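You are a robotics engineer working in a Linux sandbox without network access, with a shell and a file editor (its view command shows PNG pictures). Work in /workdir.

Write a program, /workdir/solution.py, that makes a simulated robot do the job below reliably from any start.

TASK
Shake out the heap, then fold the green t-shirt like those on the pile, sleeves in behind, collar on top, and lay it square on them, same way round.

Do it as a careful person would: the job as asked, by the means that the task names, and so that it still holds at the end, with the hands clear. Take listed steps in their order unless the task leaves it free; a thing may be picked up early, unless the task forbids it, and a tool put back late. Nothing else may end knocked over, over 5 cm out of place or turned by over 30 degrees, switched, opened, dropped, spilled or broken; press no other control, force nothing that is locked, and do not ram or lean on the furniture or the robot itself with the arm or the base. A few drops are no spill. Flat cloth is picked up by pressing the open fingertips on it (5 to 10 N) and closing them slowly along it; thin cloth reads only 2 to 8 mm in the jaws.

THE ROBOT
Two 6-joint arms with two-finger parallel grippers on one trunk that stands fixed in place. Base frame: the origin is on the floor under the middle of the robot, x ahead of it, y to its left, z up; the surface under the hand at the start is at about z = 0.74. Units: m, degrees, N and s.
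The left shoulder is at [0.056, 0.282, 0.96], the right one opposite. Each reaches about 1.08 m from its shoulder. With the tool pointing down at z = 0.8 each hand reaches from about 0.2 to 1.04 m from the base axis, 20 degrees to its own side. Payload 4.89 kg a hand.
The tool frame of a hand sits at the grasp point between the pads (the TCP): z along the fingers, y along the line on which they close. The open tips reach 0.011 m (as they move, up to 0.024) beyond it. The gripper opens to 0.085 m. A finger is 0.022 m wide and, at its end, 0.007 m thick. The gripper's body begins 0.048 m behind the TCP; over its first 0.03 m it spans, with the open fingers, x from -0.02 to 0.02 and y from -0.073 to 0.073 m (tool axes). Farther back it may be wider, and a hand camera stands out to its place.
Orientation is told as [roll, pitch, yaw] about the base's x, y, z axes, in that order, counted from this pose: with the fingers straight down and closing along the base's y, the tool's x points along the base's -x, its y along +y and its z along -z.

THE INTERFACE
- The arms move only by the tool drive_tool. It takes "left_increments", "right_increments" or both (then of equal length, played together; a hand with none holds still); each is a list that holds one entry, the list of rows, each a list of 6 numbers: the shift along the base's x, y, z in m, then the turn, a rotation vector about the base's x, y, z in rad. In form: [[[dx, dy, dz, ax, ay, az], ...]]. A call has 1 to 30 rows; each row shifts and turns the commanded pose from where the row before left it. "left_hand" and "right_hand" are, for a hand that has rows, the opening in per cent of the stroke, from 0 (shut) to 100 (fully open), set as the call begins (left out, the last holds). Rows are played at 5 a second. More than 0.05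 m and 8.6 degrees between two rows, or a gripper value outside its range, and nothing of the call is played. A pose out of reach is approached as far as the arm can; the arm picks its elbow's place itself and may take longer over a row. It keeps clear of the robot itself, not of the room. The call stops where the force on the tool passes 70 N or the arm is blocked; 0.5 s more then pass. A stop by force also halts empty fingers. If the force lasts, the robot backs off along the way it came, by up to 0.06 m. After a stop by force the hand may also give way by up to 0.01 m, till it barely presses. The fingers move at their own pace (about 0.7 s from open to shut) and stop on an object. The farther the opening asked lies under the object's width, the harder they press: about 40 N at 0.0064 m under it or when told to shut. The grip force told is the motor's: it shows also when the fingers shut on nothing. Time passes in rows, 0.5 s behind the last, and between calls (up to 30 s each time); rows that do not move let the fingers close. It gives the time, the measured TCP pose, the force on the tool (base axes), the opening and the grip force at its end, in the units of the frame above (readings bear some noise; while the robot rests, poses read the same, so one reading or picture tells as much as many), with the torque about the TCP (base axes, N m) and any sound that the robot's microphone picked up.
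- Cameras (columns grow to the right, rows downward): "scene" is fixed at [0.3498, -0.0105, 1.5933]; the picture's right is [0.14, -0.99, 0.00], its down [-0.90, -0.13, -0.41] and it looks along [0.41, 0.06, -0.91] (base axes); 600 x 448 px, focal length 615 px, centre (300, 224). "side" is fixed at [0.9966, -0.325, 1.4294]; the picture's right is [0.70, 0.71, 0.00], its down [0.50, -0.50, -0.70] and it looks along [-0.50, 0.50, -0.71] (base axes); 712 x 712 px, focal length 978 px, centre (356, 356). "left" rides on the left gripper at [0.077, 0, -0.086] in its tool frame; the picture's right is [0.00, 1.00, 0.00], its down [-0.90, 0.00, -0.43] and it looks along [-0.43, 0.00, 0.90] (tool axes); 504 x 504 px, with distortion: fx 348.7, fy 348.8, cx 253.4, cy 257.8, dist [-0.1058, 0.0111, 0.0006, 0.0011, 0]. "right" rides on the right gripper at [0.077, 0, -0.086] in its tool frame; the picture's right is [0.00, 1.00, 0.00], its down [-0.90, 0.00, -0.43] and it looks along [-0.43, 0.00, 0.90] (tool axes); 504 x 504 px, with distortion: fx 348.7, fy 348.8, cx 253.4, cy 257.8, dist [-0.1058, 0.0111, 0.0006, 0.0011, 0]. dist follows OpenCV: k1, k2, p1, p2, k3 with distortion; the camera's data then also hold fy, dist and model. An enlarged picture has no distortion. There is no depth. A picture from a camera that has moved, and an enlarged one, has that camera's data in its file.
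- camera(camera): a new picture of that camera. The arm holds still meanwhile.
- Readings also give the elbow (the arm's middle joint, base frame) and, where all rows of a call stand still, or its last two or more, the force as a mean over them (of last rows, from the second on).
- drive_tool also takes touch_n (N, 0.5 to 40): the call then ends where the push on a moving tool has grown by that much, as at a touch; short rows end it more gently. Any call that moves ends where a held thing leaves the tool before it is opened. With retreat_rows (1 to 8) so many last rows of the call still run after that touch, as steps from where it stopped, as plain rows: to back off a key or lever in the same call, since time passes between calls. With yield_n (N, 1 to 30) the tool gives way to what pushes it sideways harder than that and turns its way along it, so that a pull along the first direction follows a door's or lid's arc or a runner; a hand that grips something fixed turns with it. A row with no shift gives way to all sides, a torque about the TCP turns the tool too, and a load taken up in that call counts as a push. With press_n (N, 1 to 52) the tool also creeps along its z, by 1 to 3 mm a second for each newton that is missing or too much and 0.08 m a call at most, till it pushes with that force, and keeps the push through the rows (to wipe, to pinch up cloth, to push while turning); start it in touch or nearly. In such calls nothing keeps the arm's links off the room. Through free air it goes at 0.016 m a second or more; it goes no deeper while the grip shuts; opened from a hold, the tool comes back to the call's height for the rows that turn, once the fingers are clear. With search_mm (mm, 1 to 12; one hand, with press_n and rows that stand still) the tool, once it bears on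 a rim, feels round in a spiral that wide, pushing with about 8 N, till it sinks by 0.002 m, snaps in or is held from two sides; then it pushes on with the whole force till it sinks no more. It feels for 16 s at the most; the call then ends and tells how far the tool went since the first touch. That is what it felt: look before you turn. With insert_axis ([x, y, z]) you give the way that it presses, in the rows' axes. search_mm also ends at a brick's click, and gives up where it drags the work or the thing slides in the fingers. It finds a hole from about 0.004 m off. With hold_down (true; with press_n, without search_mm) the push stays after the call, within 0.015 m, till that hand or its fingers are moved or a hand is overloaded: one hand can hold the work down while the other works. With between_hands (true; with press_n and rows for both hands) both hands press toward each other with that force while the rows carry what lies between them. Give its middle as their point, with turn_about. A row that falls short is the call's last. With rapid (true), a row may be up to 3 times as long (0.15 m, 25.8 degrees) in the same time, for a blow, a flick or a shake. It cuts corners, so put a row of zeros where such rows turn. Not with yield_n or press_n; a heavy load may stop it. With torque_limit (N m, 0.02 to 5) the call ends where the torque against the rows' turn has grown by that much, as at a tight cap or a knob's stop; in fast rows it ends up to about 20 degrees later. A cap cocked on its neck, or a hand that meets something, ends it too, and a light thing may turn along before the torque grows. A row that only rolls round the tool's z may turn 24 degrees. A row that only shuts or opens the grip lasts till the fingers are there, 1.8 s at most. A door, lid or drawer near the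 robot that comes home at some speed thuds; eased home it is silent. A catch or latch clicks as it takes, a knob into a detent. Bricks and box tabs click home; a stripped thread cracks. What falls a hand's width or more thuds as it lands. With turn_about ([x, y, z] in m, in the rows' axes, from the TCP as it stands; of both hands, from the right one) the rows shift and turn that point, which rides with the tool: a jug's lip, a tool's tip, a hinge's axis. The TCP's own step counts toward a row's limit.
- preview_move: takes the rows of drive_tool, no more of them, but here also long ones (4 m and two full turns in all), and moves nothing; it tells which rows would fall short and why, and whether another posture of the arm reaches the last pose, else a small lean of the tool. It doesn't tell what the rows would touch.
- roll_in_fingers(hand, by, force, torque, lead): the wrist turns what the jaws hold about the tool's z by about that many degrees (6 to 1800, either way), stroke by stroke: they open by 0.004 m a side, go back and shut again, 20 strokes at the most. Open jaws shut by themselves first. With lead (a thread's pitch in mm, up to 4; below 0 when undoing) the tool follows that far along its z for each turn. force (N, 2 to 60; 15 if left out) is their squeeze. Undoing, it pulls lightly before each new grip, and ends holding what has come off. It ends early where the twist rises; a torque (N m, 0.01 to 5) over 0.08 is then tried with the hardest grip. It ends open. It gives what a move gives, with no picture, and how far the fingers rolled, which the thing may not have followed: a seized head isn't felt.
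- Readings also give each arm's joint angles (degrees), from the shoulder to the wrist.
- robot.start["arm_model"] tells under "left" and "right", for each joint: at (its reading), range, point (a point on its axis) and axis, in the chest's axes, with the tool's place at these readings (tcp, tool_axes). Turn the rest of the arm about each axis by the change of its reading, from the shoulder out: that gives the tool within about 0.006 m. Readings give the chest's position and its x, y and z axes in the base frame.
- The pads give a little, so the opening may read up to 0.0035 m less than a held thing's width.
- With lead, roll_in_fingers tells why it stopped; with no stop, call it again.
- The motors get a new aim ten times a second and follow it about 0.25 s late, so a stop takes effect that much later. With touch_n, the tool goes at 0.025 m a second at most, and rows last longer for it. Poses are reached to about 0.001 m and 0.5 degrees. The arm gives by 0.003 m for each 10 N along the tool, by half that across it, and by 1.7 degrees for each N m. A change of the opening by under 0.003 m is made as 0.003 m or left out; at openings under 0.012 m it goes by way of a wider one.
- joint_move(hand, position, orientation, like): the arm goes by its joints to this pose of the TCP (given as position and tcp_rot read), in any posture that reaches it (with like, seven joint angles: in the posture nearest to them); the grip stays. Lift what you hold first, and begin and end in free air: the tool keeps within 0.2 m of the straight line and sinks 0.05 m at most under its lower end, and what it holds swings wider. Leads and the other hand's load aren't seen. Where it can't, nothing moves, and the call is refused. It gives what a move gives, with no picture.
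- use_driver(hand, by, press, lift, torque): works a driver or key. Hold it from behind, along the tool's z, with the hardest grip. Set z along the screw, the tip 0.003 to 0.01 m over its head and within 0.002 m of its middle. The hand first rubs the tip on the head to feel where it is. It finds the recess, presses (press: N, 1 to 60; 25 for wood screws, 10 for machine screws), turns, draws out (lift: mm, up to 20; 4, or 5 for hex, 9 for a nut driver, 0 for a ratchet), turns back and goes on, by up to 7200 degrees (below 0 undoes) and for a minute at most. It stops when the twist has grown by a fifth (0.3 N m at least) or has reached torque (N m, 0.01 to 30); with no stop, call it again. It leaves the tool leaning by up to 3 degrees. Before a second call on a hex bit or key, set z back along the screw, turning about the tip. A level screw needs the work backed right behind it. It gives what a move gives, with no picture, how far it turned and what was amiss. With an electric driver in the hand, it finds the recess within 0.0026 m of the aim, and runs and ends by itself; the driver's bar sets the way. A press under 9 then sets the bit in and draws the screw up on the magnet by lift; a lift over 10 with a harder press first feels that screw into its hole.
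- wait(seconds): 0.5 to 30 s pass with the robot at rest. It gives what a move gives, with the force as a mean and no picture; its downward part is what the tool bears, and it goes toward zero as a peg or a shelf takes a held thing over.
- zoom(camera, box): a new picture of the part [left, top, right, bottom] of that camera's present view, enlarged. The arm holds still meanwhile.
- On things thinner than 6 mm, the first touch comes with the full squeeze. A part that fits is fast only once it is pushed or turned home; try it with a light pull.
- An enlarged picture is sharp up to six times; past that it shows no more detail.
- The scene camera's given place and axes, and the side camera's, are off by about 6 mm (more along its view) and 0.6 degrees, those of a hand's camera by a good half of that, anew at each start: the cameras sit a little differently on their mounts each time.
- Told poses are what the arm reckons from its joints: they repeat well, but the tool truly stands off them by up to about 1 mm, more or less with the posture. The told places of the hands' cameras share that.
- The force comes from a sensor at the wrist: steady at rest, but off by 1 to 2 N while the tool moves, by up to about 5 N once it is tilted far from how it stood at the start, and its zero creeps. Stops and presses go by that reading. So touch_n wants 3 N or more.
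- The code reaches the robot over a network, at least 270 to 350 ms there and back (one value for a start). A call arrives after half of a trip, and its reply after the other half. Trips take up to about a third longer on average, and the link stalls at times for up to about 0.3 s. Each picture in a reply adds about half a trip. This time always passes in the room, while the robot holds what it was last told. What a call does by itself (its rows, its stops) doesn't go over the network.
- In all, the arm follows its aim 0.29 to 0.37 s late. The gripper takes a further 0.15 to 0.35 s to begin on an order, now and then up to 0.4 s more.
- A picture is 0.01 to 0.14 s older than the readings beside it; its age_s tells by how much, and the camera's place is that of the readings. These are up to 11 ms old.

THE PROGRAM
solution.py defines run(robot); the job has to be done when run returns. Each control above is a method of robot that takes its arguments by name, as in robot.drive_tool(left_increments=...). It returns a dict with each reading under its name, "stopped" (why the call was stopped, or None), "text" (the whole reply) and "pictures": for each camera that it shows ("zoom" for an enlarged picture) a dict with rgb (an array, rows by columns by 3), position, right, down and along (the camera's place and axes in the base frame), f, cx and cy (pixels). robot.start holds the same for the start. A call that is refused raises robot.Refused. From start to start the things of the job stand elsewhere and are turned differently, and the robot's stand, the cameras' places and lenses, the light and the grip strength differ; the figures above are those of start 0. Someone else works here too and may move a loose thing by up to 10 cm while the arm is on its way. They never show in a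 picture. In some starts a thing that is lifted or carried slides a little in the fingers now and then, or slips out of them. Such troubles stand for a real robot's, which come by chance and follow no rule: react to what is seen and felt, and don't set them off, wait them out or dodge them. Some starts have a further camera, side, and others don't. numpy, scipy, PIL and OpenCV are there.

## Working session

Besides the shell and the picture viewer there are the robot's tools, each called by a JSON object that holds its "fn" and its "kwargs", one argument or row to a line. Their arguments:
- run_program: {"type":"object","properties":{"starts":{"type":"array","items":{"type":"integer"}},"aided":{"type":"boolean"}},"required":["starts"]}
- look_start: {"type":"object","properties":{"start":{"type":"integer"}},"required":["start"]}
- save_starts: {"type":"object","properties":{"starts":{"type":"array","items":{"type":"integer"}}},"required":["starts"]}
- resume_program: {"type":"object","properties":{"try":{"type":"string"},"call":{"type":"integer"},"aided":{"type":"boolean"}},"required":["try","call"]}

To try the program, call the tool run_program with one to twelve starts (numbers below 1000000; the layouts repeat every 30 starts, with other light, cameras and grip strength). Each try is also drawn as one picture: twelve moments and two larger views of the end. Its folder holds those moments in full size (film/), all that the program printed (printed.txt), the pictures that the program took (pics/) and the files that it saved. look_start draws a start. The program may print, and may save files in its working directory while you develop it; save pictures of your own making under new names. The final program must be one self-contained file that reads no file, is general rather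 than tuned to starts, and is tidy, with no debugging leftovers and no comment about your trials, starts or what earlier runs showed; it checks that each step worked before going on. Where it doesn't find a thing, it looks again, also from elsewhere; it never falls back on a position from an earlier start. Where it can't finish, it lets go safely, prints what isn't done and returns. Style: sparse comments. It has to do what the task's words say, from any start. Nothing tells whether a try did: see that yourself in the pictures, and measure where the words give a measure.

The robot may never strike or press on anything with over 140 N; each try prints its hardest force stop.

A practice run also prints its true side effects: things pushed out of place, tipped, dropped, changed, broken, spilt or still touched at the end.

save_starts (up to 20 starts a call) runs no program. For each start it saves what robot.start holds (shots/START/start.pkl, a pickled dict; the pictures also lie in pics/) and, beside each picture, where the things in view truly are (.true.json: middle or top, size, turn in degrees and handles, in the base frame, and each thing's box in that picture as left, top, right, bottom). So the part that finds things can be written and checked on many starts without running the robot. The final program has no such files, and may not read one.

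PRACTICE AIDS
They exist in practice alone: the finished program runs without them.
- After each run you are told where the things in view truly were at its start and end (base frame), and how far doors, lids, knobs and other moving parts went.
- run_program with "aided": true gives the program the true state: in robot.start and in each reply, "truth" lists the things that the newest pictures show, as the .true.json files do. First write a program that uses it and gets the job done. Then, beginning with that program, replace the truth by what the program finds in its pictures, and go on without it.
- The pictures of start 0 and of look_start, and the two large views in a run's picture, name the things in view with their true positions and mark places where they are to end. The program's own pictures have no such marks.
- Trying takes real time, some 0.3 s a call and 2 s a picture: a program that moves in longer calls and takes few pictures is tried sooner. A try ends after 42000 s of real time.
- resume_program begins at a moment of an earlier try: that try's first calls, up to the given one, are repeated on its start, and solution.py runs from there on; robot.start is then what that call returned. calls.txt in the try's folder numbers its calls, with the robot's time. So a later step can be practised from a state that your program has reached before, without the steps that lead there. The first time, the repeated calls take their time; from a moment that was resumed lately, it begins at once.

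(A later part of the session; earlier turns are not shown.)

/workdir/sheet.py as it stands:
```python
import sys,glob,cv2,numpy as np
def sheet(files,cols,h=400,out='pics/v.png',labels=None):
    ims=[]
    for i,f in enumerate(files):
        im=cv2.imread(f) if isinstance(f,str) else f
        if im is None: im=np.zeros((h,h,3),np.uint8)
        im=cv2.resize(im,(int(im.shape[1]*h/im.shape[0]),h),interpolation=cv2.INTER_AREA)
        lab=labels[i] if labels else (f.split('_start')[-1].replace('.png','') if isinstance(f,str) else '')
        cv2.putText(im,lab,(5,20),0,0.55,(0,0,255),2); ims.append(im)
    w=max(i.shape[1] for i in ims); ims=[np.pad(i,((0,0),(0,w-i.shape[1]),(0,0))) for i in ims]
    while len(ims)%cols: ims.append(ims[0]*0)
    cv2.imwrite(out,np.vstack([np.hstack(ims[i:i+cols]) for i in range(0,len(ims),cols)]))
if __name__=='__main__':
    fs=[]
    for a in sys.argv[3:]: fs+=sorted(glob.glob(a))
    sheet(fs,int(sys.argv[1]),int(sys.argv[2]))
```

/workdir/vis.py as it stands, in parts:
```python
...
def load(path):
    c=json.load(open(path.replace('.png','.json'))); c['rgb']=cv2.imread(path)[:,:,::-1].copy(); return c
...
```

View /workdir/pics/v.png

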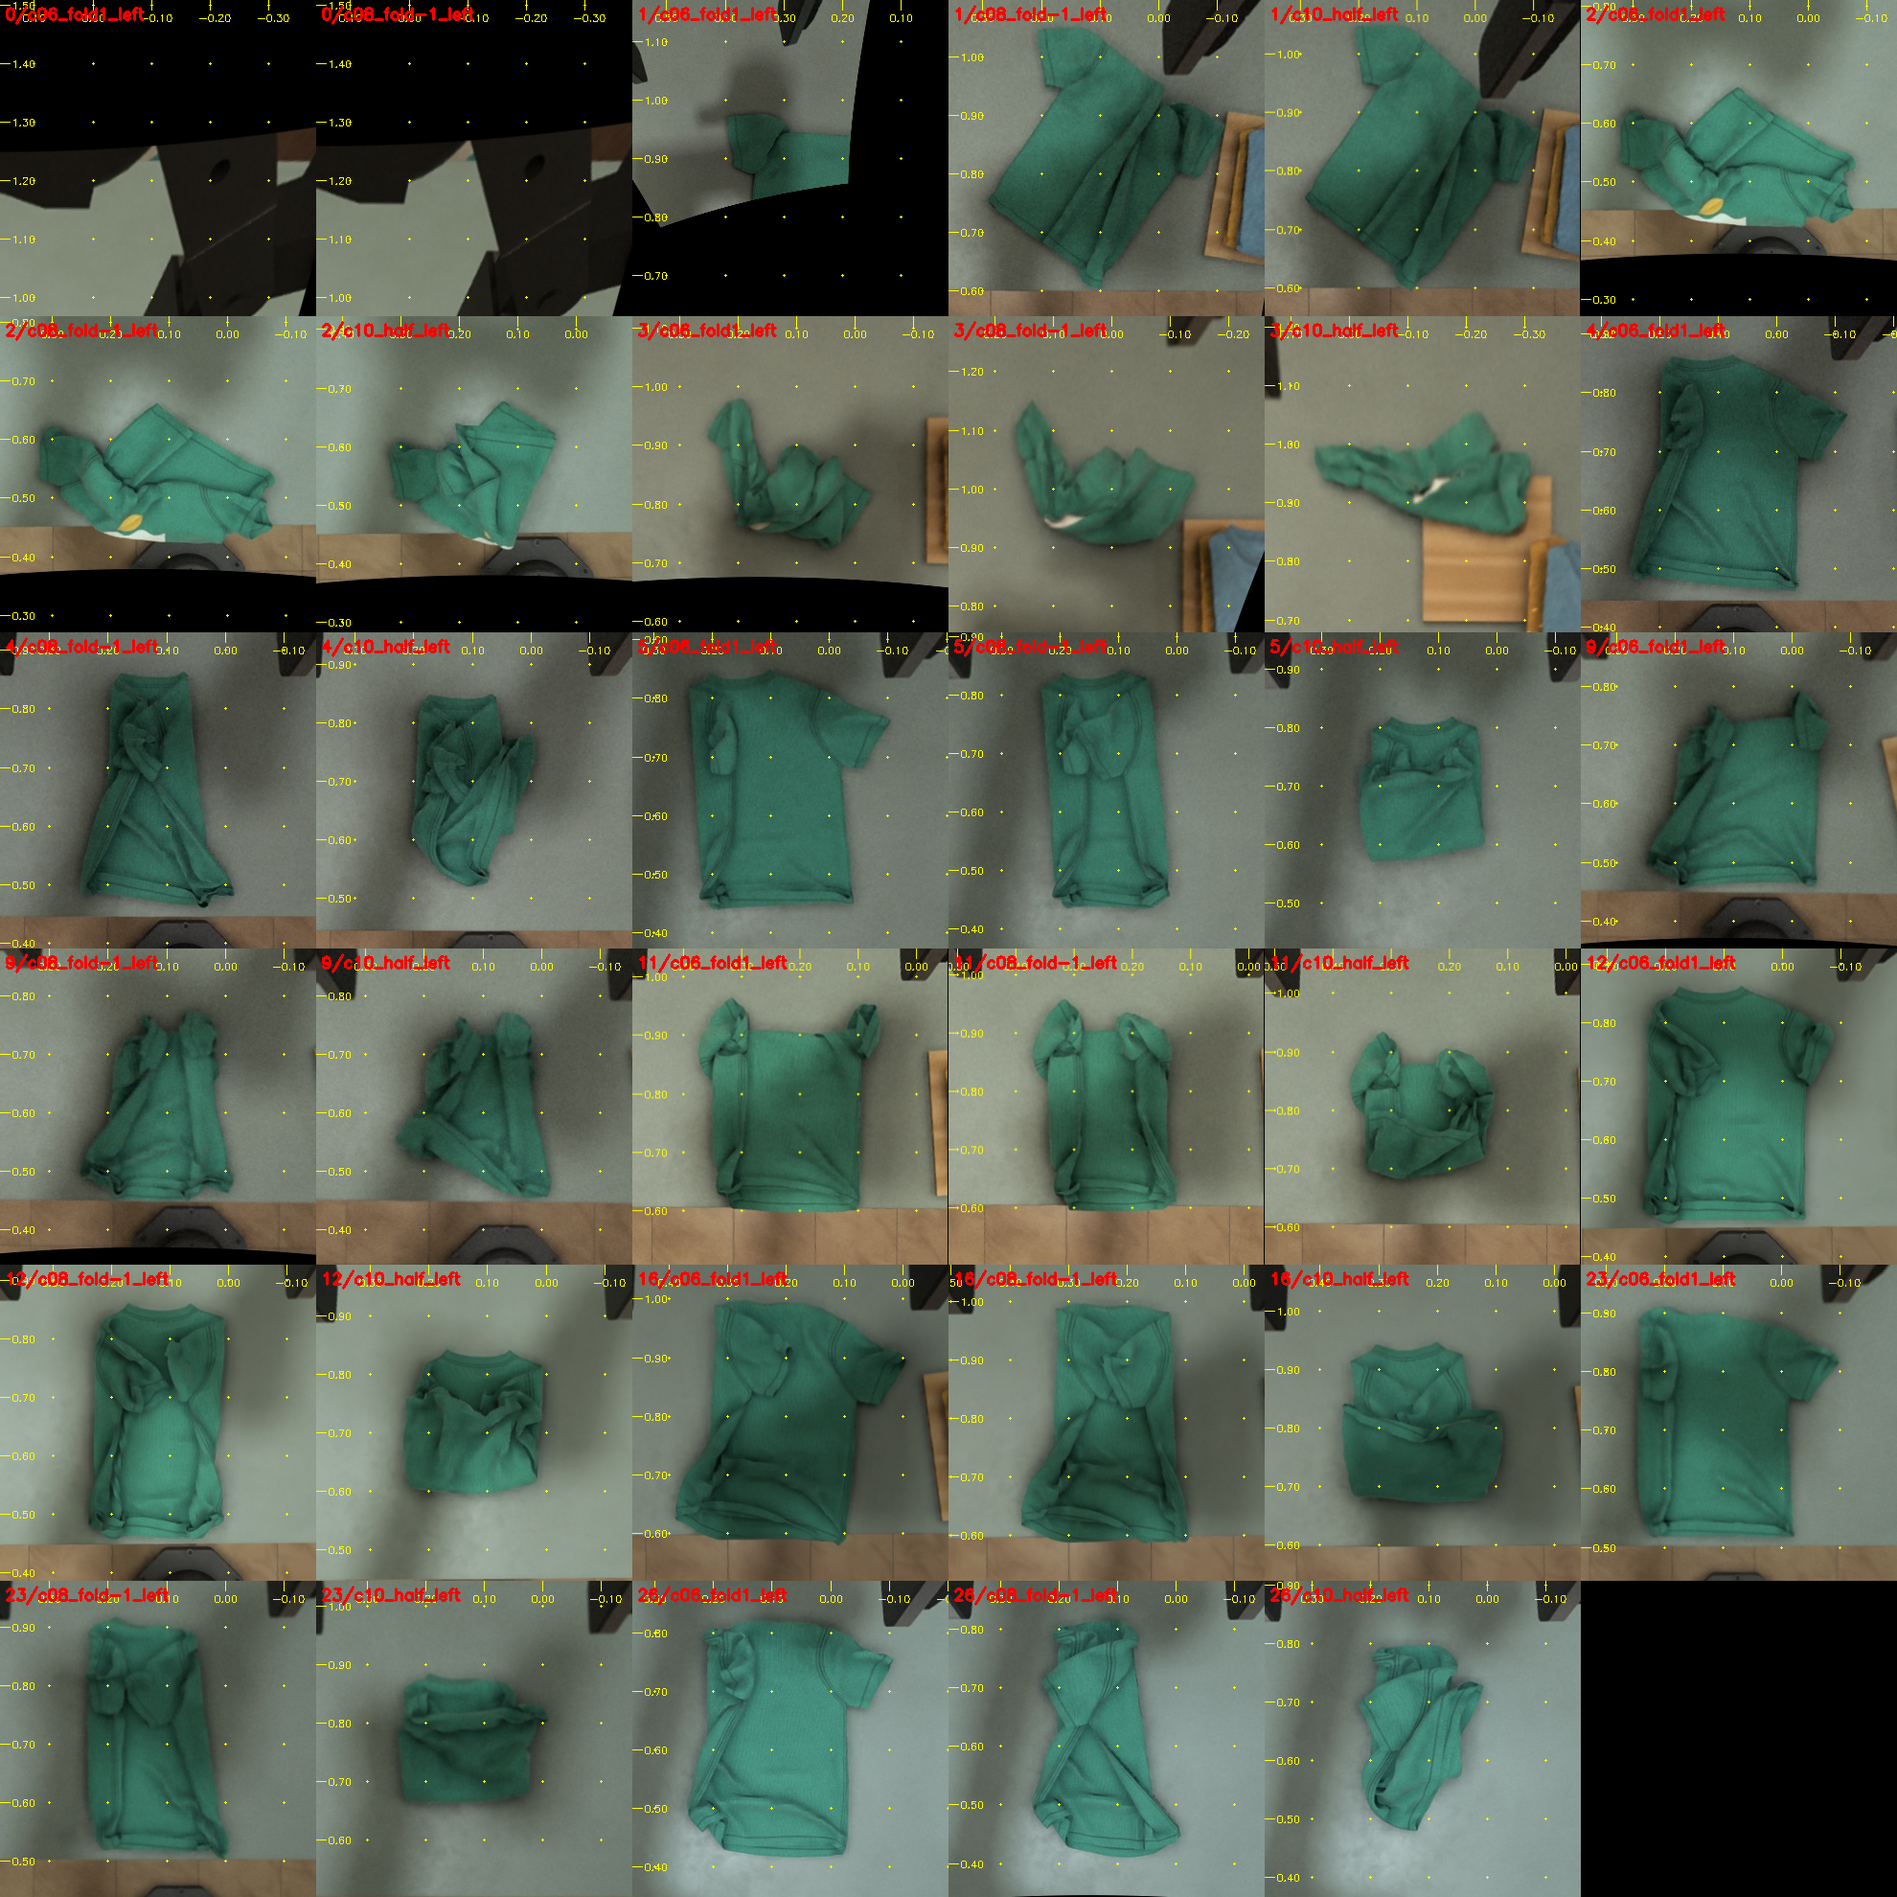

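```bash
cd /workdir; python3 - <<'E'
import glob
from sheet import sheet
fs=[]
for s in (5,12,16,23):
    for t in ('grab_side','hang_side','end_right','end_side'):
        g=glob.glob(f'runs/006_start{s}/c*_{t}.png'); fs.append(g[0] if g else 'none')
sheet(fs,4,490)
E
sed -n 1,14p runs/006_start12/calls.txt | cut -c1-900
```

```text
1 1.7 s drive_tool
2 3.5 s drive_tool
3 5.4 s drive_tool
4 9.0 s drive_tool
5 12.2 s drive_tool
6 17.3 s drive_tool
7 19.9 s drive_tool
8 22.0 s drive_tool
9 23.9 s drive_tool
10 24.4 s camera
11 24.9 s camera
12 27.5 s drive_tool
13 29.3 s drive_tool
14 31.1 s drive_tool
```

View /workdir/pics/v.png

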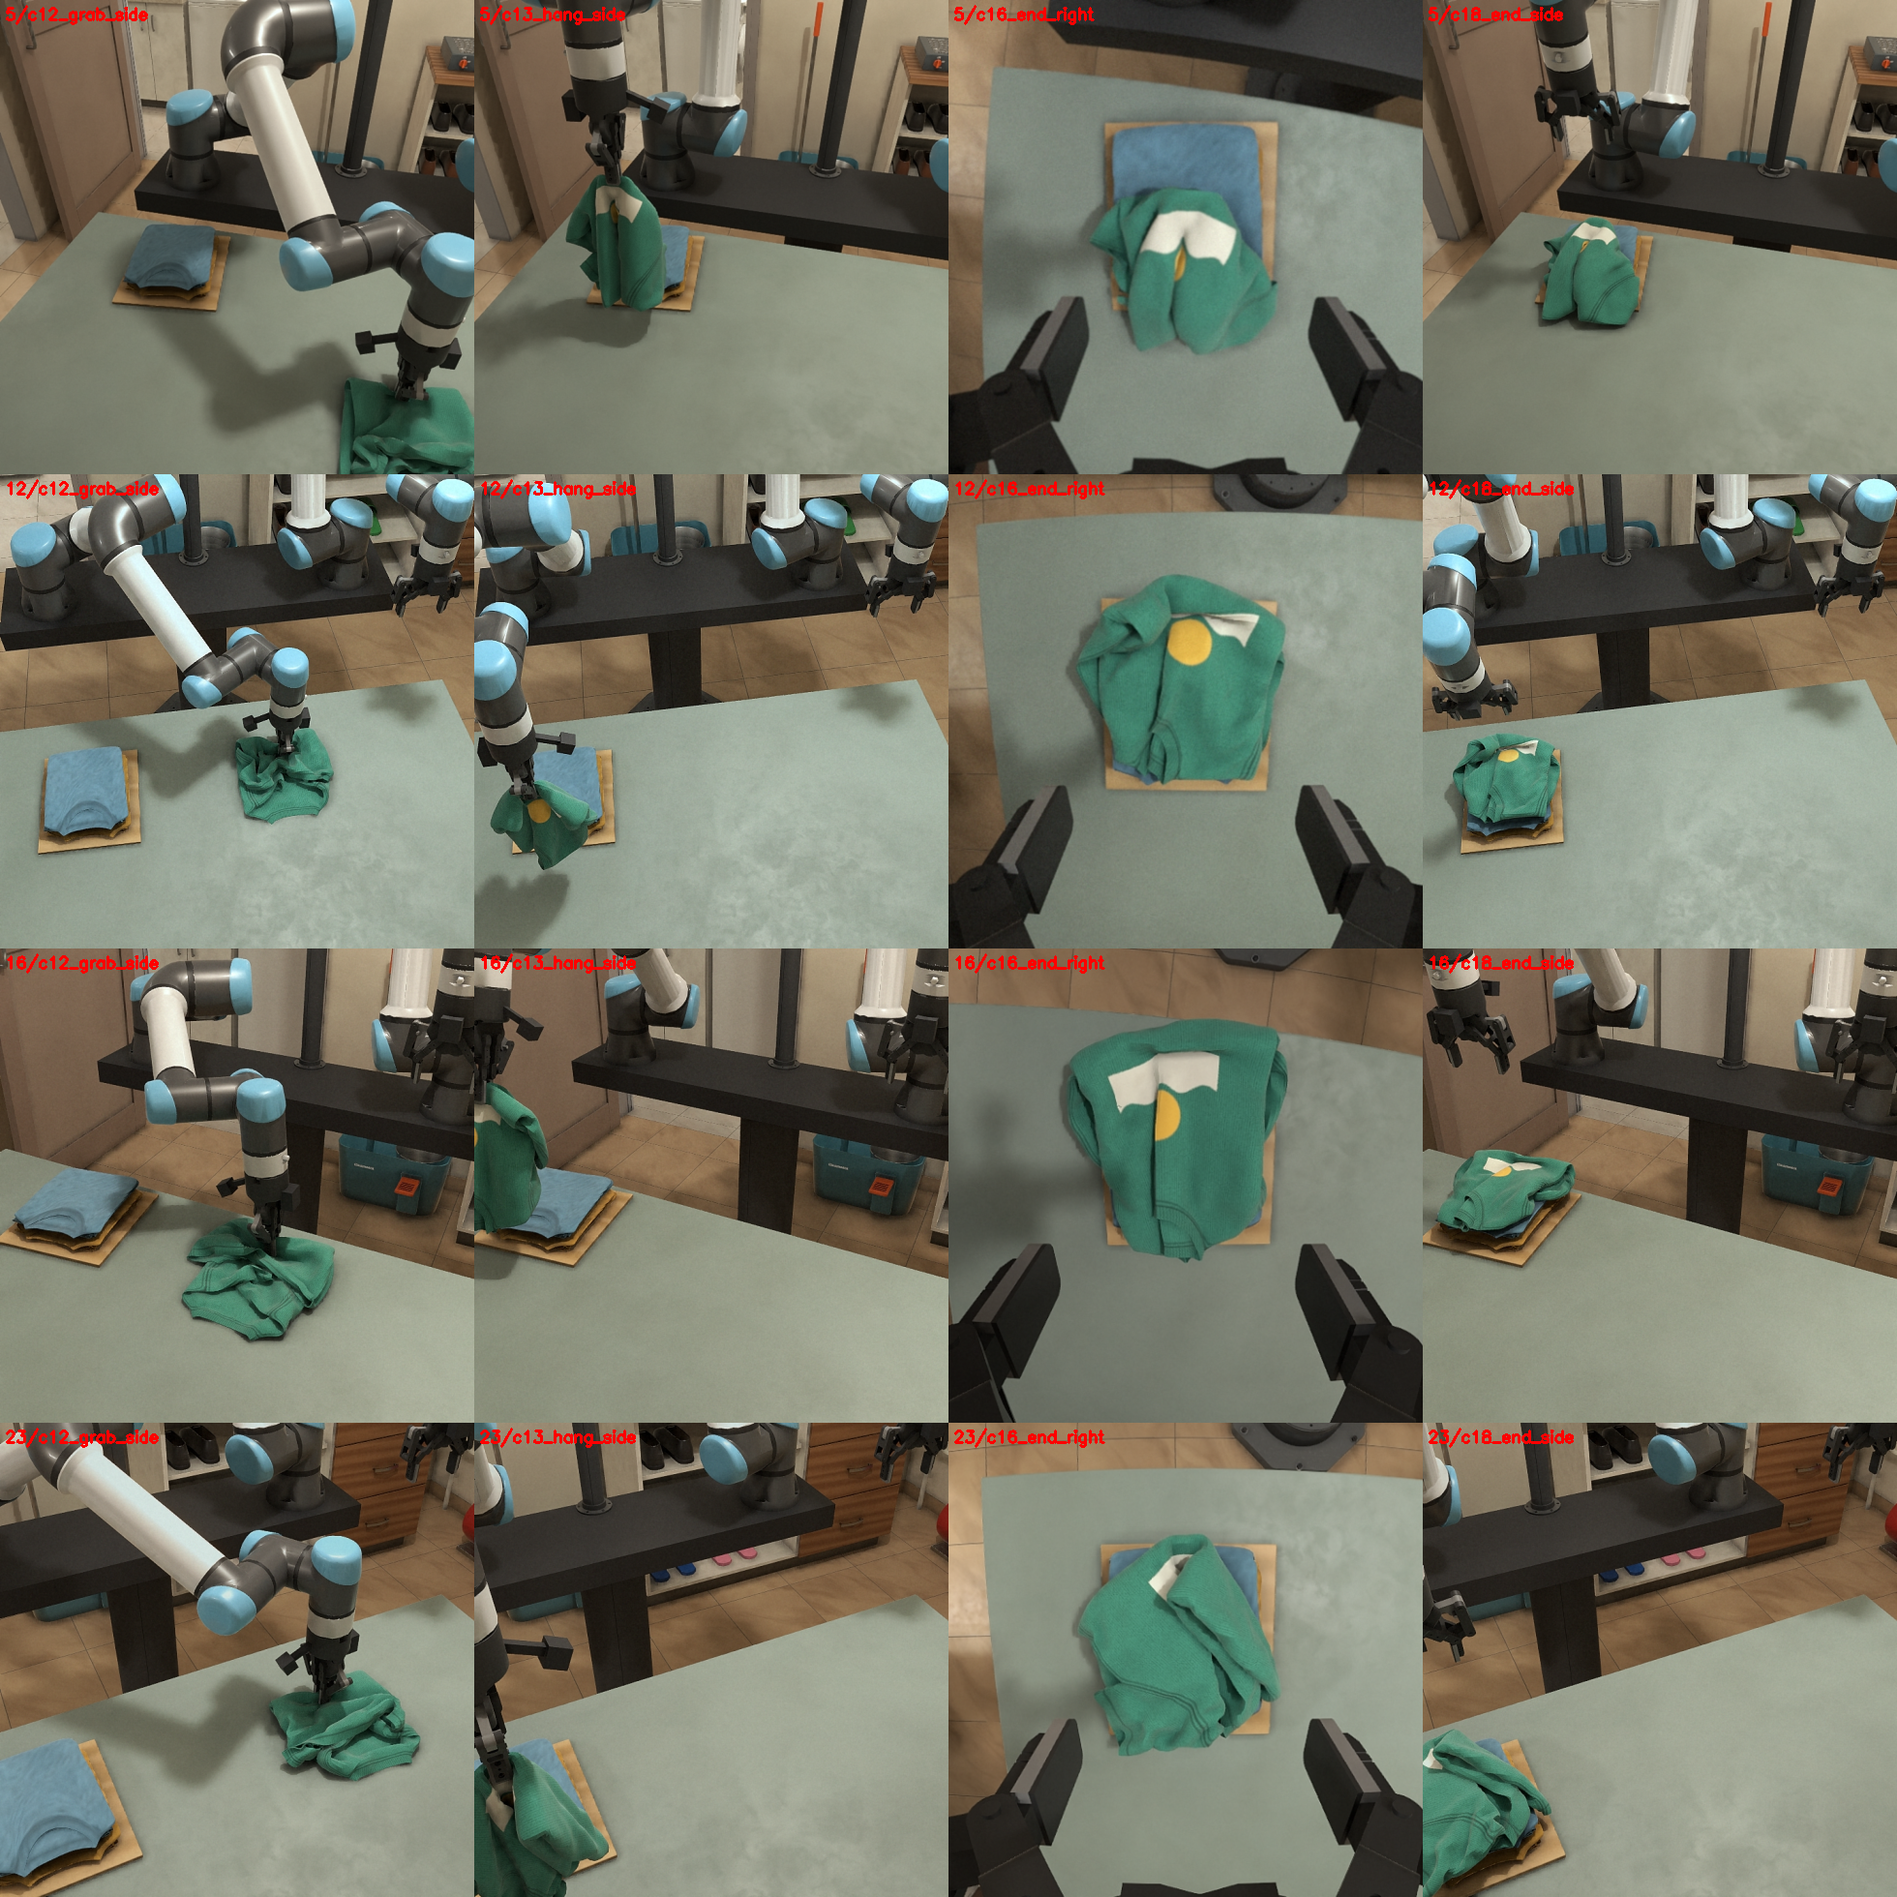

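```bash
cd /workdir; cat > lay.py <<'E'
import pickle,json,glob,numpy as np
def truth(s):
    T={}
    for f in glob.glob(f'shots/{s}/pics/*.true.json'):
        j=json.load(open(f)); j=j if isinstance(j,list) else j.get('things',j)
        for x in j: T[x['name']]=x
    return T
def dirv(a): return np.array([np.cos(np.radians(a)),np.sin(np.radians(a))])
def layout(s):
    T=truth(s); bl=T['folded blue t-shirt']; g=[v for k,v in T.items() if 'green' in k][0]
    c=np.array(g['centre'][:2])
    return dict(heap=c,edge=round((c[0]-0.25)/0.05)*0.05,pc=np.array(bl['centre'][:2]),yaw=bl['yaw']+90,type=1 if g['neck'][0]>c[0] else 2,T=T)
if __name__=='__main__':
    L=[]
    for s in range(30):
        l=layout(s); u=dirv(l['yaw']); v=np.array([-u[1],u[0]]); B=np.array([0.06,0.42])
        d=lambda a,b:np.linalg.norm(l['pc']+a*u+b*v-B)
        L.append((d(-0.105,0.08),s,l['type'],l['edge'],l['heap'][1],l['pc'].round(3),(l['yaw']+180)%360-180,d(0,0.08),d(0.105,0.08)))
    for x in sorted(L,key=lambda x:x[0]): print('near %.3f start %2d type %d edge %.2f heapy %.2f pile %s yaw %5.1f mid %.3f far %.3f'%x)
E
python3 lay.py; cat shots/0/pics/*right.true.json | head -c 2500
```

```text
near 0.688 start 24 type 2 edge 0.20 heapy 0.01 pile [ 0.362 -0.327] yaw  -6.0 mid 0.736 far 0.795
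near 0.739 start  6 type 2 edge 0.20 heapy 0.01 pile [ 0.379 -0.38 ] yaw -10.0 mid 0.794 far 0.859
near 0.741 start 19 type 2 edge 0.20 heapy 0.01 pile [ 0.368 -0.368] yaw   3.0 mid 0.771 far 0.813
near 0.747 start  5 type 2 edge 0.20 heapy 0.01 pile [ 0.364 -0.366] yaw   9.0 mid 0.765 far 0.796
near 0.749 start 21 type 1 edge 0.55 heapy 0.13 pile [ 0.712 -0.171] yaw   2.0 mid 0.826 far 0.909
near 0.758 start 11 type 2 edge 0.60 heapy 0.16 pile [ 0.75  -0.141] yaw   5.0 mid 0.836 far 0.918
near 0.762 start  0 type 1 edge 0.45 heapy 0.08 pile [ 0.612 -0.264] yaw  12.0 mid 0.808 far 0.865
near 0.768 start 26 type 2 edge 0.20 heapy 0.01 pile [ 0.415 -0.385] yaw   1.0 mid 0.807 far 0.856
near 0.768 start 28 type 2 edge 0.20 heapy 0.01 pile [ 0.415 -0.385] yaw   1.0 mid 0.807 far 0.856
near 0.775 start 16 type 2 edge 0.60 heapy 0.16 pile [ 0.755 -0.159] yaw   8.0 mid 0.847 far 0.925
near 0.781 start 22 type 1 edge 0.50 heapy 0.13 pile [ 0.665 -0.262] yaw  -5.0 mid 0.859 far 0.942
near 0.787 start  9 type 2 edge 0.45 heapy 0.06 pile [ 0.615 -0.289] yaw  14.0 mid 0.828 far 0.880
near 0.802 start 18 type 2 edge 0.55 heapy 0.11 pile [ 0.716 -0.243] yaw  -1.0 mid 0.879 far 0.961
near 0.804 start  7 type 2 edge 0.45 heapy 0.06 pile [ 0.596 -0.333] yaw   5.0 mid 0.856 far 0.918
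near 0.804 start 14 type 2 edge 0.45 heapy 0.06 pile [ 0.62 -0.33] yaw -14.0 mid 0.888 far 0.975
near 0.813 start  1 type 1 edge 0.60 heapy 0.18 pile [ 0.764 -0.21 ] yaw  -8.0 mid 0.903 far 0.995
near 0.834 start  4 type 2 edge 0.45 heapy 0.06 pile [ 0.655 -0.331] yaw   4.0 mid 0.893 far 0.961
near 0.835 start 15 type 2 edge 0.45 heapy 0.06 pile [ 0.665 -0.332] yaw  -4.0 mid 0.908 far 0.987
near 0.837 start 20 type 1 edge 0.55 heapy 0.13 pile [ 0.728 -0.282] yaw  -9.0 mid 0.923 far 1.012
near 0.837 start 17 type 1 edge 0.55 heapy 0.08 pile [ 0.694 -0.305] yaw   5.0 mid 0.900 far 0.970
near 0.838 start 25 type 2 edge 0.45 heapy 0.06 pile [ 0.649 -0.332] yaw  11.0 mid 0.885 far 0.941
near 0.841 start 27 type 2 edge 0.45 heapy 0.06 pile [ 0.665 -0.335] yaw   1.0 mid 0.906 far 0.977
near 0.841 start 29 type 2 edge 0.45 heapy 0.06 pile [ 0.665 -0.335] yaw   1.0 mid 0.906 far 0.977
near 0.847 start 12 type 2 edge 0.45 heapy 0.06 pile [ 0.679 -0.333] yaw   0.0 mid 0.914 far 0.988
near 0.868 start  3 type 1 edge 0.60 heapy 0.18 pile [ 0.815 -0.235] yaw   1.0 mid 0.948 far 1.032
near 0.871 start 10 type 1 edge 0.50 heapy 0.08 pile [ 0.715 -0.335] yaw   1.0 mid 0.940 far 1.014
near 0.880 start  2 type 1 edge 0.45 heapy -0.02 pile [ 0.618 -0.389] yaw  18.0 mid 0.906 far 0.944
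near 0.885 start 13 type 2 edge 0.50 heapy 0.01 pile [ 0.666 -0.383] yaw   6.0 mid 0.938 far 1.000
near 0.911 start 23 type 2 edge 0.50 heapy 0.01 pile [ 0.715 -0.385] yaw   1.0 mid 0.976 far 1.048
near 0.924 start  8 type 1 edge 0.55 heapy -0.02 pile [ 0.712 -0.389] yaw  14.0 mid 0.967 far 1.019
{"time_s": 0.0, "things": [{"name": "green t-shirt", "centre": [0.703, 0.079, 0.772], "corners": [[0.602, 0.13, 0.744], [0.751, -0.038, 0.748], [0.801, 0.035, 0.742], [0.632, 0.179, 0.744]], "top_z": 0.851, "own_corners": [[0.624, 0.075, 0.741], [0.696, 0.084, 0.741], [0.752, -0.019, 0.741], [0.648, 0.156, 0.741]], "lies_open": 0.21, "neck": [0.787, 0.057, 0.745], "box": [458, 157, 531, 317]}, {"name": "folded blue t-shirt", "centre": [0.612, -0.264, 0.779], "size": [0.189, 0.229, 0.021], "yaw": -78.0, "tilt": 0, "foot_top_z": [0.769, 0.79], "box": [16, -17, 353, 250]}, {"name": "folded yellow t-shirt", "centre": [0.622, -0.252, 0.758], "size": [0.189, 0.229, 0.021], "yaw": -81.0, "tilt": 0, "foot_top_z": [0.746, 0.77], "box": [309, -19, 348, 213]}, {"name": "linen board", "centre": [0.616, -0.259, 0.744], "size": [0.22, 0.25, 0.008], "yaw": -79.0, "tilt": 0, "foot_top_z": [0.74, 0.748], "box": [102, -16, 370, 265]}]}
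```

```bash
cd /workdir; python3 - <<'E'
import pickle,json
s=pickle.load(open('shots/0/start.pkl','rb'))
print(s.keys())
for h in ('left','right'):
    print(h); print(json.dumps(s['arm_model'][h]))
print(s['text'][:1500])
E
grep -h STOP runs/006_*/log.txt | grep -v stretch | cut -c1-230 | head -40; cat dry.py | head -70
```

```text
dict_keys(['stopped', 'text', 't', 'left_position', 'left_tcp_rot', 'left_ft_force', 'left_moment', 'left_opening', 'left_grip_force', 'left_joint angles', 'left_elbow', 'right_position', 'right_tcp_rot', 'right_ft_force', 'right_moment', 'right_opening', 'right_grip_force', 'right_joint angles', 'right_elbow', 'chest position', 'chest axes', 'pictures', 'arm_model'])
left
{"at": [1.53, 17.62, 0.0, 84.01, 101.7, 90.05, 1.57], "range": [[-170.0, 170.0], [-95.0, 112.0], [0.0, 0.0], [2.0, 164.0], [-66.0, 273.0], [-170.0, 170.0], [-175.0, 175.0]], "point": [[0.06, 0.42, 0.0], [0.0563, 0.282, 0.0], [0.0563, 0.282, 0.0], [0.1884, 0.4096, 0.4051], [0.5723, 0.3993, 0.326], [0.5689, 0.2724, 0.326], [0.669, 0.2698, 0.2261]], "axis": [[0.0, 0.0, -1.0], [0.0267, 0.9996, 0.0], [0.0, 0.0, 0.0], [0.0267, 0.9996, 0.0], [-0.0267, -0.9996, 0.0], [0.9996, -0.0267, 0.0012], [-0.0012, -0.0008, 1.0]], "slides": [false, false, false, false, false, false, false], "tcp": [0.6691, 0.2699, 0.0841], "tool_axes": [[-1.0, -0.0008, -0.0012], [-0.0008, 1.0, 0.0008], [0.0012, 0.0008, -1.0]]}
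right
{"at": [5.25, 26.7, 0.0, 87.66, 114.35, 90.0, 5.25], "range": [[-170.0, 170.0], [-95.0, 112.0], [0.0, 0.0], [2.0, 164.0], [-66.0, 273.0], [-170.0, 170.0], [-175.0, 175.0]], "point": [[0.06, -0.42, 0.0], [0.0474, -0.2826, 0.0], [0.0474, -0.2826, 0.0], [0.2495, -0.3956, 0.3797], [0.6051, -0.3629, 0.218], [0.5935, -0.2364, 0.218], [0.693, -0.2273, 0.118]], "axis": [[0.0, 0.0, 1.0], [-0.0914, 0.9958, 0.0], [0.0, 0.0, 0.0], [-0.0914, 0.9958, 0.0], [0.0914, -0.9958, 0.0], [-0.9958, -0.0914, 0.0003], [-0.0003, 0.0, -1.0]], "slides": [false, false, false, false, false, false, false], "tcp": [0.693, -0.2273, -0.0241], "tool_axes": [[-1.0, 0.0001, 0.0003], [0.0001, 1.0, 0.0], [-0.0003, 0.0, -1.0]]}
t: 0.0
left_position: [0.6692, 0.27, 1.0439]
left_tcp_rot: [0.0, -0.1, 0.0]
left_ft_force: [0.0, 0.0, 0.0]
left_moment: [0.0, 0.0, 0.0]
left_opening: 0.0851
left_grip_force: 0.0
left_joint angles: [1.5, 17.6, 0.0, 84.0, 101.7, 90.0, 1.6]
left_elbow: [0.1881, 0.41, 1.3649]
right_position: [0.693, -0.2273, 0.9358]
right_tcp_rot: [0.0, 0.0, 0.0]
right_ft_force: [0.0, 0.0, 0.0]
right_moment: [0.0, 0.0, 0.0]
right_opening: 0.0851
right_grip_force: 0.0
right_joint angles: [5.2, 26.7, 0.0, 87.7, 114.3, 90.0, 5.3]
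right_elbow: [0.249, -0.396, 1.34]
chest position: [-0.0001, -0.0001, 0.96]
chest axes: [[1.0, 0.0, 0.0], [0.0, 1.0, 0.0], [0.0, 0.0, 1.0]]
12 hem_to   t=25.6 r=1301 | [0.754, 0.057, 1.066] F[-0.3, -1.0, 1.2] op40.0 | [0.466, 0.028, 1.03] F[0.0, -0.1, 0.1] op39.6 STOP stopped in row 3 (left hand): the arm was blocked (arm near the other arm);
13 hem_pr   t=27.3 r=1309 | [0.704, 0.045, 1.0] F[0.0, -0.6, 0.2] op40.0 | [0.517, 0.016, 0.974] F[-0.4, 0.3, 0.2] op39.6 STOP stopped in row 4 (right hand): the arm was blocked (hand on the other arm);
15 lift2    t=30.1 r=1323 | [0.704, 0.045, 0.998] F[0.1, -0.5, 0.2] op0.0 | [0.517, 0.016, 0.973] F[-0.1, 0.2, -0.4] op0.0 STOP stopped in row 1 (left hand): the arm was blocked (arm near the other arm);
22 side1_to t=48.5 r=1850 | [0.883, 0.323, 1.026] F[0.7, 2.2, 2.4] op36.9 | [0.588, 0.132, 0.977] F[-3.4, 0.9, 0.4] op35.7 STOP stopped in row 6 (left hand): the arm was blocked (arm near the other arm);
23 side1_pr t=51.1 r=1886 | [0.957, 0.377, 0.775] F[-0.1, -0.3, 1.0] op36.9 | [0.638, 0.319, 0.768] F[-1.1, -0.2, 4.8] op36.0 STOP stopped in row 9 (right hand): the force on the tool passed its limit at 84
24 side1_sh t=53.5 r=1972 | [0.958, 0.375, 0.772] F[0.3, -0.4, 0.2] op0.0 | [0.638, 0.317, 0.77] F[-3.9, -1.4, 5.9] op4.0 STOP stopped in row 1 (right hand): the arm was blocked (hand on the other arm);
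47 touch    t=103.4 r=3703 | [0.499, 0.449, 1.046] F[-0.1, -0.6, -0.2] op85.2 | [0.661, 0.239, 0.781] F[3.0, 1.3, 0.2] op60.0 STOP stopped in row 2 (right hand): the force on the tool changed by as much as 
22 side1_to t=48.2 r=1988 | [0.861, 0.383, 1.024] F[-1.0, 1.4, 1.1] op36.4 | [0.581, 0.148, 0.978] F[-0.3, 0.5, -0.5] op35.5 STOP stopped in row 6 (left hand): the arm was blocked (arm near the other arm);
23 side1_pr t=50.8 r=2018 | [0.914, 0.441, 0.765] F[-0.3, 0.3, 5.2] op36.4 | [0.629, 0.343, 0.766] F[1.4, 1.7, 2.9] op36.0 STOP stopped in row 9 (left hand): the force on the tool passed its limit at 70 
13 hem_pr   t=31.4 r=1235 | [0.65, 0.026, 1.012] F[-1.0, -0.1, 2.0] op39.5 | [0.582, -0.031, 0.983] F[-2.7, 1.5, 1.9] op40.0 STOP stopped in row 3 (left hand): the force on the tool passed its limit at 81 
15 lift2    t=34.8 r=1248 | [0.657, 0.028, 1.008] F[0.1, -0.4, 0.3] op0.0 | [0.585, -0.03, 0.98] F[0.7, -0.3, -0.3] op0.0 STOP stopped in row 2 (left hand): the arm was blocked (arm near the other arm);
30 side-1_to t=66.6 r=1958 | [0.626, 0.169, 0.812] F[-3.5, 2.2, 0.0] op35.2 | [0.67, 0.109, 0.802] F[2.3, -2.7, -0.8] op35.2 STOP stopped in row 7 (right hand): the force on the tool passed its limit at 70
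31 side-1_pr t=68.3 r=1966 | [0.622, 0.173, 0.792] F[0.6, 0.4, -1.2] op35.5 | [0.677, 0.103, 0.783] F[-0.3, -0.8, -0.3] op30.5 STOP stopped in row 5 (right hand): the force on the tool passed its limit at 80
47 touch    t=101.8 r=2455 | [0.501, 0.449, 1.05] F[-0.6, -0.7, 0.2] op85.3 | [0.518, 0.055, 0.781] F[1.0, 0.7, 1.6] op60.5 STOP stopped in row 2 (right hand): the force on the tool changed by as much as 
47 holddn   t=106.5 r=3855 | [0.647, 0.15, 0.773] F[-0.8, 0.2, 2.3] op0.0 | [0.463, 0.133, 0.789] F[-1.3, -1.2, -2.0] op60.5 STOP stopped in row 3 (left hand): the force on the tool changed by as much as w
48 touch    t=108.2 r=3934 | [0.647, 0.15, 0.773] F[-0.4, 0.4, 1.6] op0.0 | [0.463, 0.133, 0.781] F[-1.3, -0.7, -1.7] op60.5 STOP stopped in row 2 (right hand): the force on the tool changed by as much as 
4 lift     t=8.2 r=507 | [0.789, 0.272, 0.865] F[0.2, -0.7, -0.8] op2.3 | [0.893, 0.069, 0.864] F[-0.5, 0.0, 0.2] op0.0 STOP stopped in row 4 (right hand): the held thing left the tool; the commanded 
12 hem_to   t=28.6 r=1264 | [0.814, -0.007, 1.053] F[1.0, -0.2, 2.5] op40.8 | [0.813, -0.008, 1.008] F[-3.6, 1.8, 0.8] op40.3 STOP stopped in row 6 (left hand): the force on the tool passed its limit at 105
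13 hem_pr   t=30.7 r=1274 | [0.868, -0.002, 0.929] F[-0.3, 2.2, 2.1] op39.5 | [0.854, -0.005, 0.884] F[-3.1, 0.7, 2.1] op40.0 STOP stopped in row 6 (left hand): the force on the tool passed its limit at 81 
15 lift2    t=34.2 r=1293 | [0.885, 0.002, 0.913] F[0.0, 2.5, -0.5] op0.0 | [0.867, -0.016, 0.874] F[-0.9, -1.1, 2.0] op0.0 STOP stopped in row 3 (left hand): the arm was blocked (hand on the other arm); 
17 lay2     t=36.4 r=1308 | [0.827, 0.044, 1.023] F[0.1, -1.4, 0.9] op0.0 | [0.799, 0.034, 0.966] F[-1.8, 0.0, 0.3] op6.8 STOP stopped in row 4 (right hand): the force on the tool passed its limit at 75
48 touch    t=112.0 r=3921 | [0.997, -0.064, 0.817] F[0.3, 2.4, 0.6] op0.0 | [0.917, -0.228, 0.797] F[-4.9, 2.6, 2.2] op60.3 STOP stopped in row 3 (right hand): the force on the tool changed by as much as 
47 holddn   t=97.9 r=3753 | [0.645, 0.111, 0.769] F[-1.1, -0.2, 2.9] op0.0 | [0.461, 0.118, 0.79] F[1.9, -2.3, 0.1] op60.0 STOP stopped in row 3 (left hand): the force on the tool changed by as much as w
48 touch    t=99.6 r=3815 | [0.645, 0.111, 0.769] F[-0.2, -0.3, 2.4] op0.0 | [0.461, 0.118, 0.78] F[2.5, -2.3, -0.1] op60.0 STOP stopped in row 2 (right hand): the force on the tool changed by as much as 
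"""kinematic dry run: checks row limits, reach, wrist roll and timing with a scripted cloth"""
import sys,pickle,json,importlib.util,os,numpy as np
from scipy.spatial.transform import Rotation as Rot
import lib1
from lib1 import rot,extension,R0
def roll(h,p,R):
    w=np.asarray(p)-0.242*R[:,2]-lib1.BASE[h]; sg=1 if h=='left' else -1
    a=np.arctan2(w[1],w[0])+sg*np.arcsin(min(1,0.134/np.hypot(w[0],w[1])))
    a5=np.cross(R[:,2],[-np.sin(a),np.cos(a),0]); s5=np.linalg.norm(a5); a5/=s5
    return np.degrees(np.arctan2(np.cross(-R[:,0],a5)@R[:,2],-R[:,0]@a5)),s5,a,a5
def balls(h,p,R):
    _,_,a,a5=roll(h,p,R); W=p-0.242*R[:,2]; n=np.array([-np.sin(a),np.cos(a),0])*(1 if h=='left' else -1)
    w2=W-0.1*a5; w1=w2+0.127*n
    S=lib1.BASE[h]+0.007*-n; d=w1-S; L=min(np.linalg.norm(d),0.816); e=d/np.linalg.norm(d); up=np.cross(e,n); up*=np.sign(up[2])
    x=(L*L+0.425**2-0.392**2)/(2*L); E=S+x*e+np.sqrt(max(0,0.425**2-x*x))*up
    B=[(p-k*R[:,2],r) for k,r in ((0,0.02),(0.05,0.045),(0.1,0.045),(0.15,0.045),(0.2,0.045),(0.242,0.05),(0.28,0.045))]+[(p+0.077*R[:,0]-0.086*R[:,2],0.025),(w2,0.05),(w2-0.04*n,0.045),(w1,0.05),(w1+0.04*n,0.045)]+[(w1+(E-w1)*k,0.045) for k in (0.25,0.5,0.75,1)]
    return np.array([b[0] for b in B]),np.array([b[1] for b in B])
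class Fake:
    class Refused(Exception): pass
    def __init__(s,no,world):
        s.start=pickle.load(open(f'/workdir/shots/{no}/start.pkl','rb')); s.world=world
        s.start['truth']=json.load(open(f'/workdir/shots/{no}/pics/000_scene.true.json'))['things']
        s.st={h:[np.array(s.start[h+'_position']),rot(*s.start[h+'_tcp_rot'])] for h in lib1.HANDS}; s.op={h:0.085 for h in lib1.HANDS}; s.t=0; s.n=0; s.warn=[]
    def reply(s,stopped=None):
        r={'t':s.t,'stopped':stopped,'text':'','pictures':{},'truth':s.start['truth']}
        for h,(p,R) in s.st.items():
            r[h+'_position']=p.tolist(); r[h+'_tcp_rot']=Rot.from_matrix(R@R0.T).as_euler('xyz',degrees=True).tolist(); r[h+'_ft_force']=[0,0,0]; r[h+'_opening']=s.op[h]
        return r
    def drive_tool(s,**k):
        s.n+=1; hs=[h for h in lib1.HANDS if h+'_increments' in k]; n=len(k[hs[0]+'_increments'][0]); assert 1<=n<=30
        m=3 if k.get('rapid') else 1; W={}
        for h in hs:
            if h+'_hand' in k: assert 0<=k[h+'_hand']<=100; s.op[h]=max(0.003,k[h+'_hand']*0.00085); s.t+=0.5
        stop=None
        for i in range(n):
            for h in hs:
                r=np.array(k[h+'_increments'][0][i]); assert np.linalg.norm(r[:3])<=0.05*m and np.degrees(np.linalg.norm(r[3:]))<=8.6*m,(s.n,r)
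                s.st[h]=[s.st[h][0]+r[:3],Rot.from_rotvec(r[3:]).as_matrix()@s.st[h][1]]
                p,R=s.st[h]; e=extension(h,p,R); q,s5,_,_=roll(h,p,R)
                if e>0.805: W['ext '+h]=max(W.get('ext '+h,0),round(e,3))
                if abs(q)>160: W['roll '+h]=round(q)
                if s5<0.3: W['sing '+h]=round(s5,2)
                c,rr=balls(h,p,R); low=(c[1:,2]-rr[1:]).min()
                if low<0.745: W['low '+h]=min(W.get('low '+h,1),round(low,3))
            (a,ra),(b,rb)=[balls(h,*s.st[h]) for h in lib1.HANDS]
            gap=(np.linalg.norm(a[:,None]-b[None],axis=-1)-ra[:,None]-rb[None]).min()
            if gap<0.035: W['gap']=min(W.get('gap',1),round(gap,3))
            s.t+=0.2
            if 'touch_n' in k and i>=n//2: stop='stopped in row: the force on the tool changed by as much as was asked'; break
        s.t+=1.0
        if W: s.warn.append((s.n,{a:float(b) for a,b in W.items()}))
        return s.reply(stop)
    def camera(s,camera):
        s.n+=1; s.t+=0.4; r=s.reply(); r['pictures']={camera:dict(s.start['pictures'][camera])}; s.world(s,camera,r); return r
```

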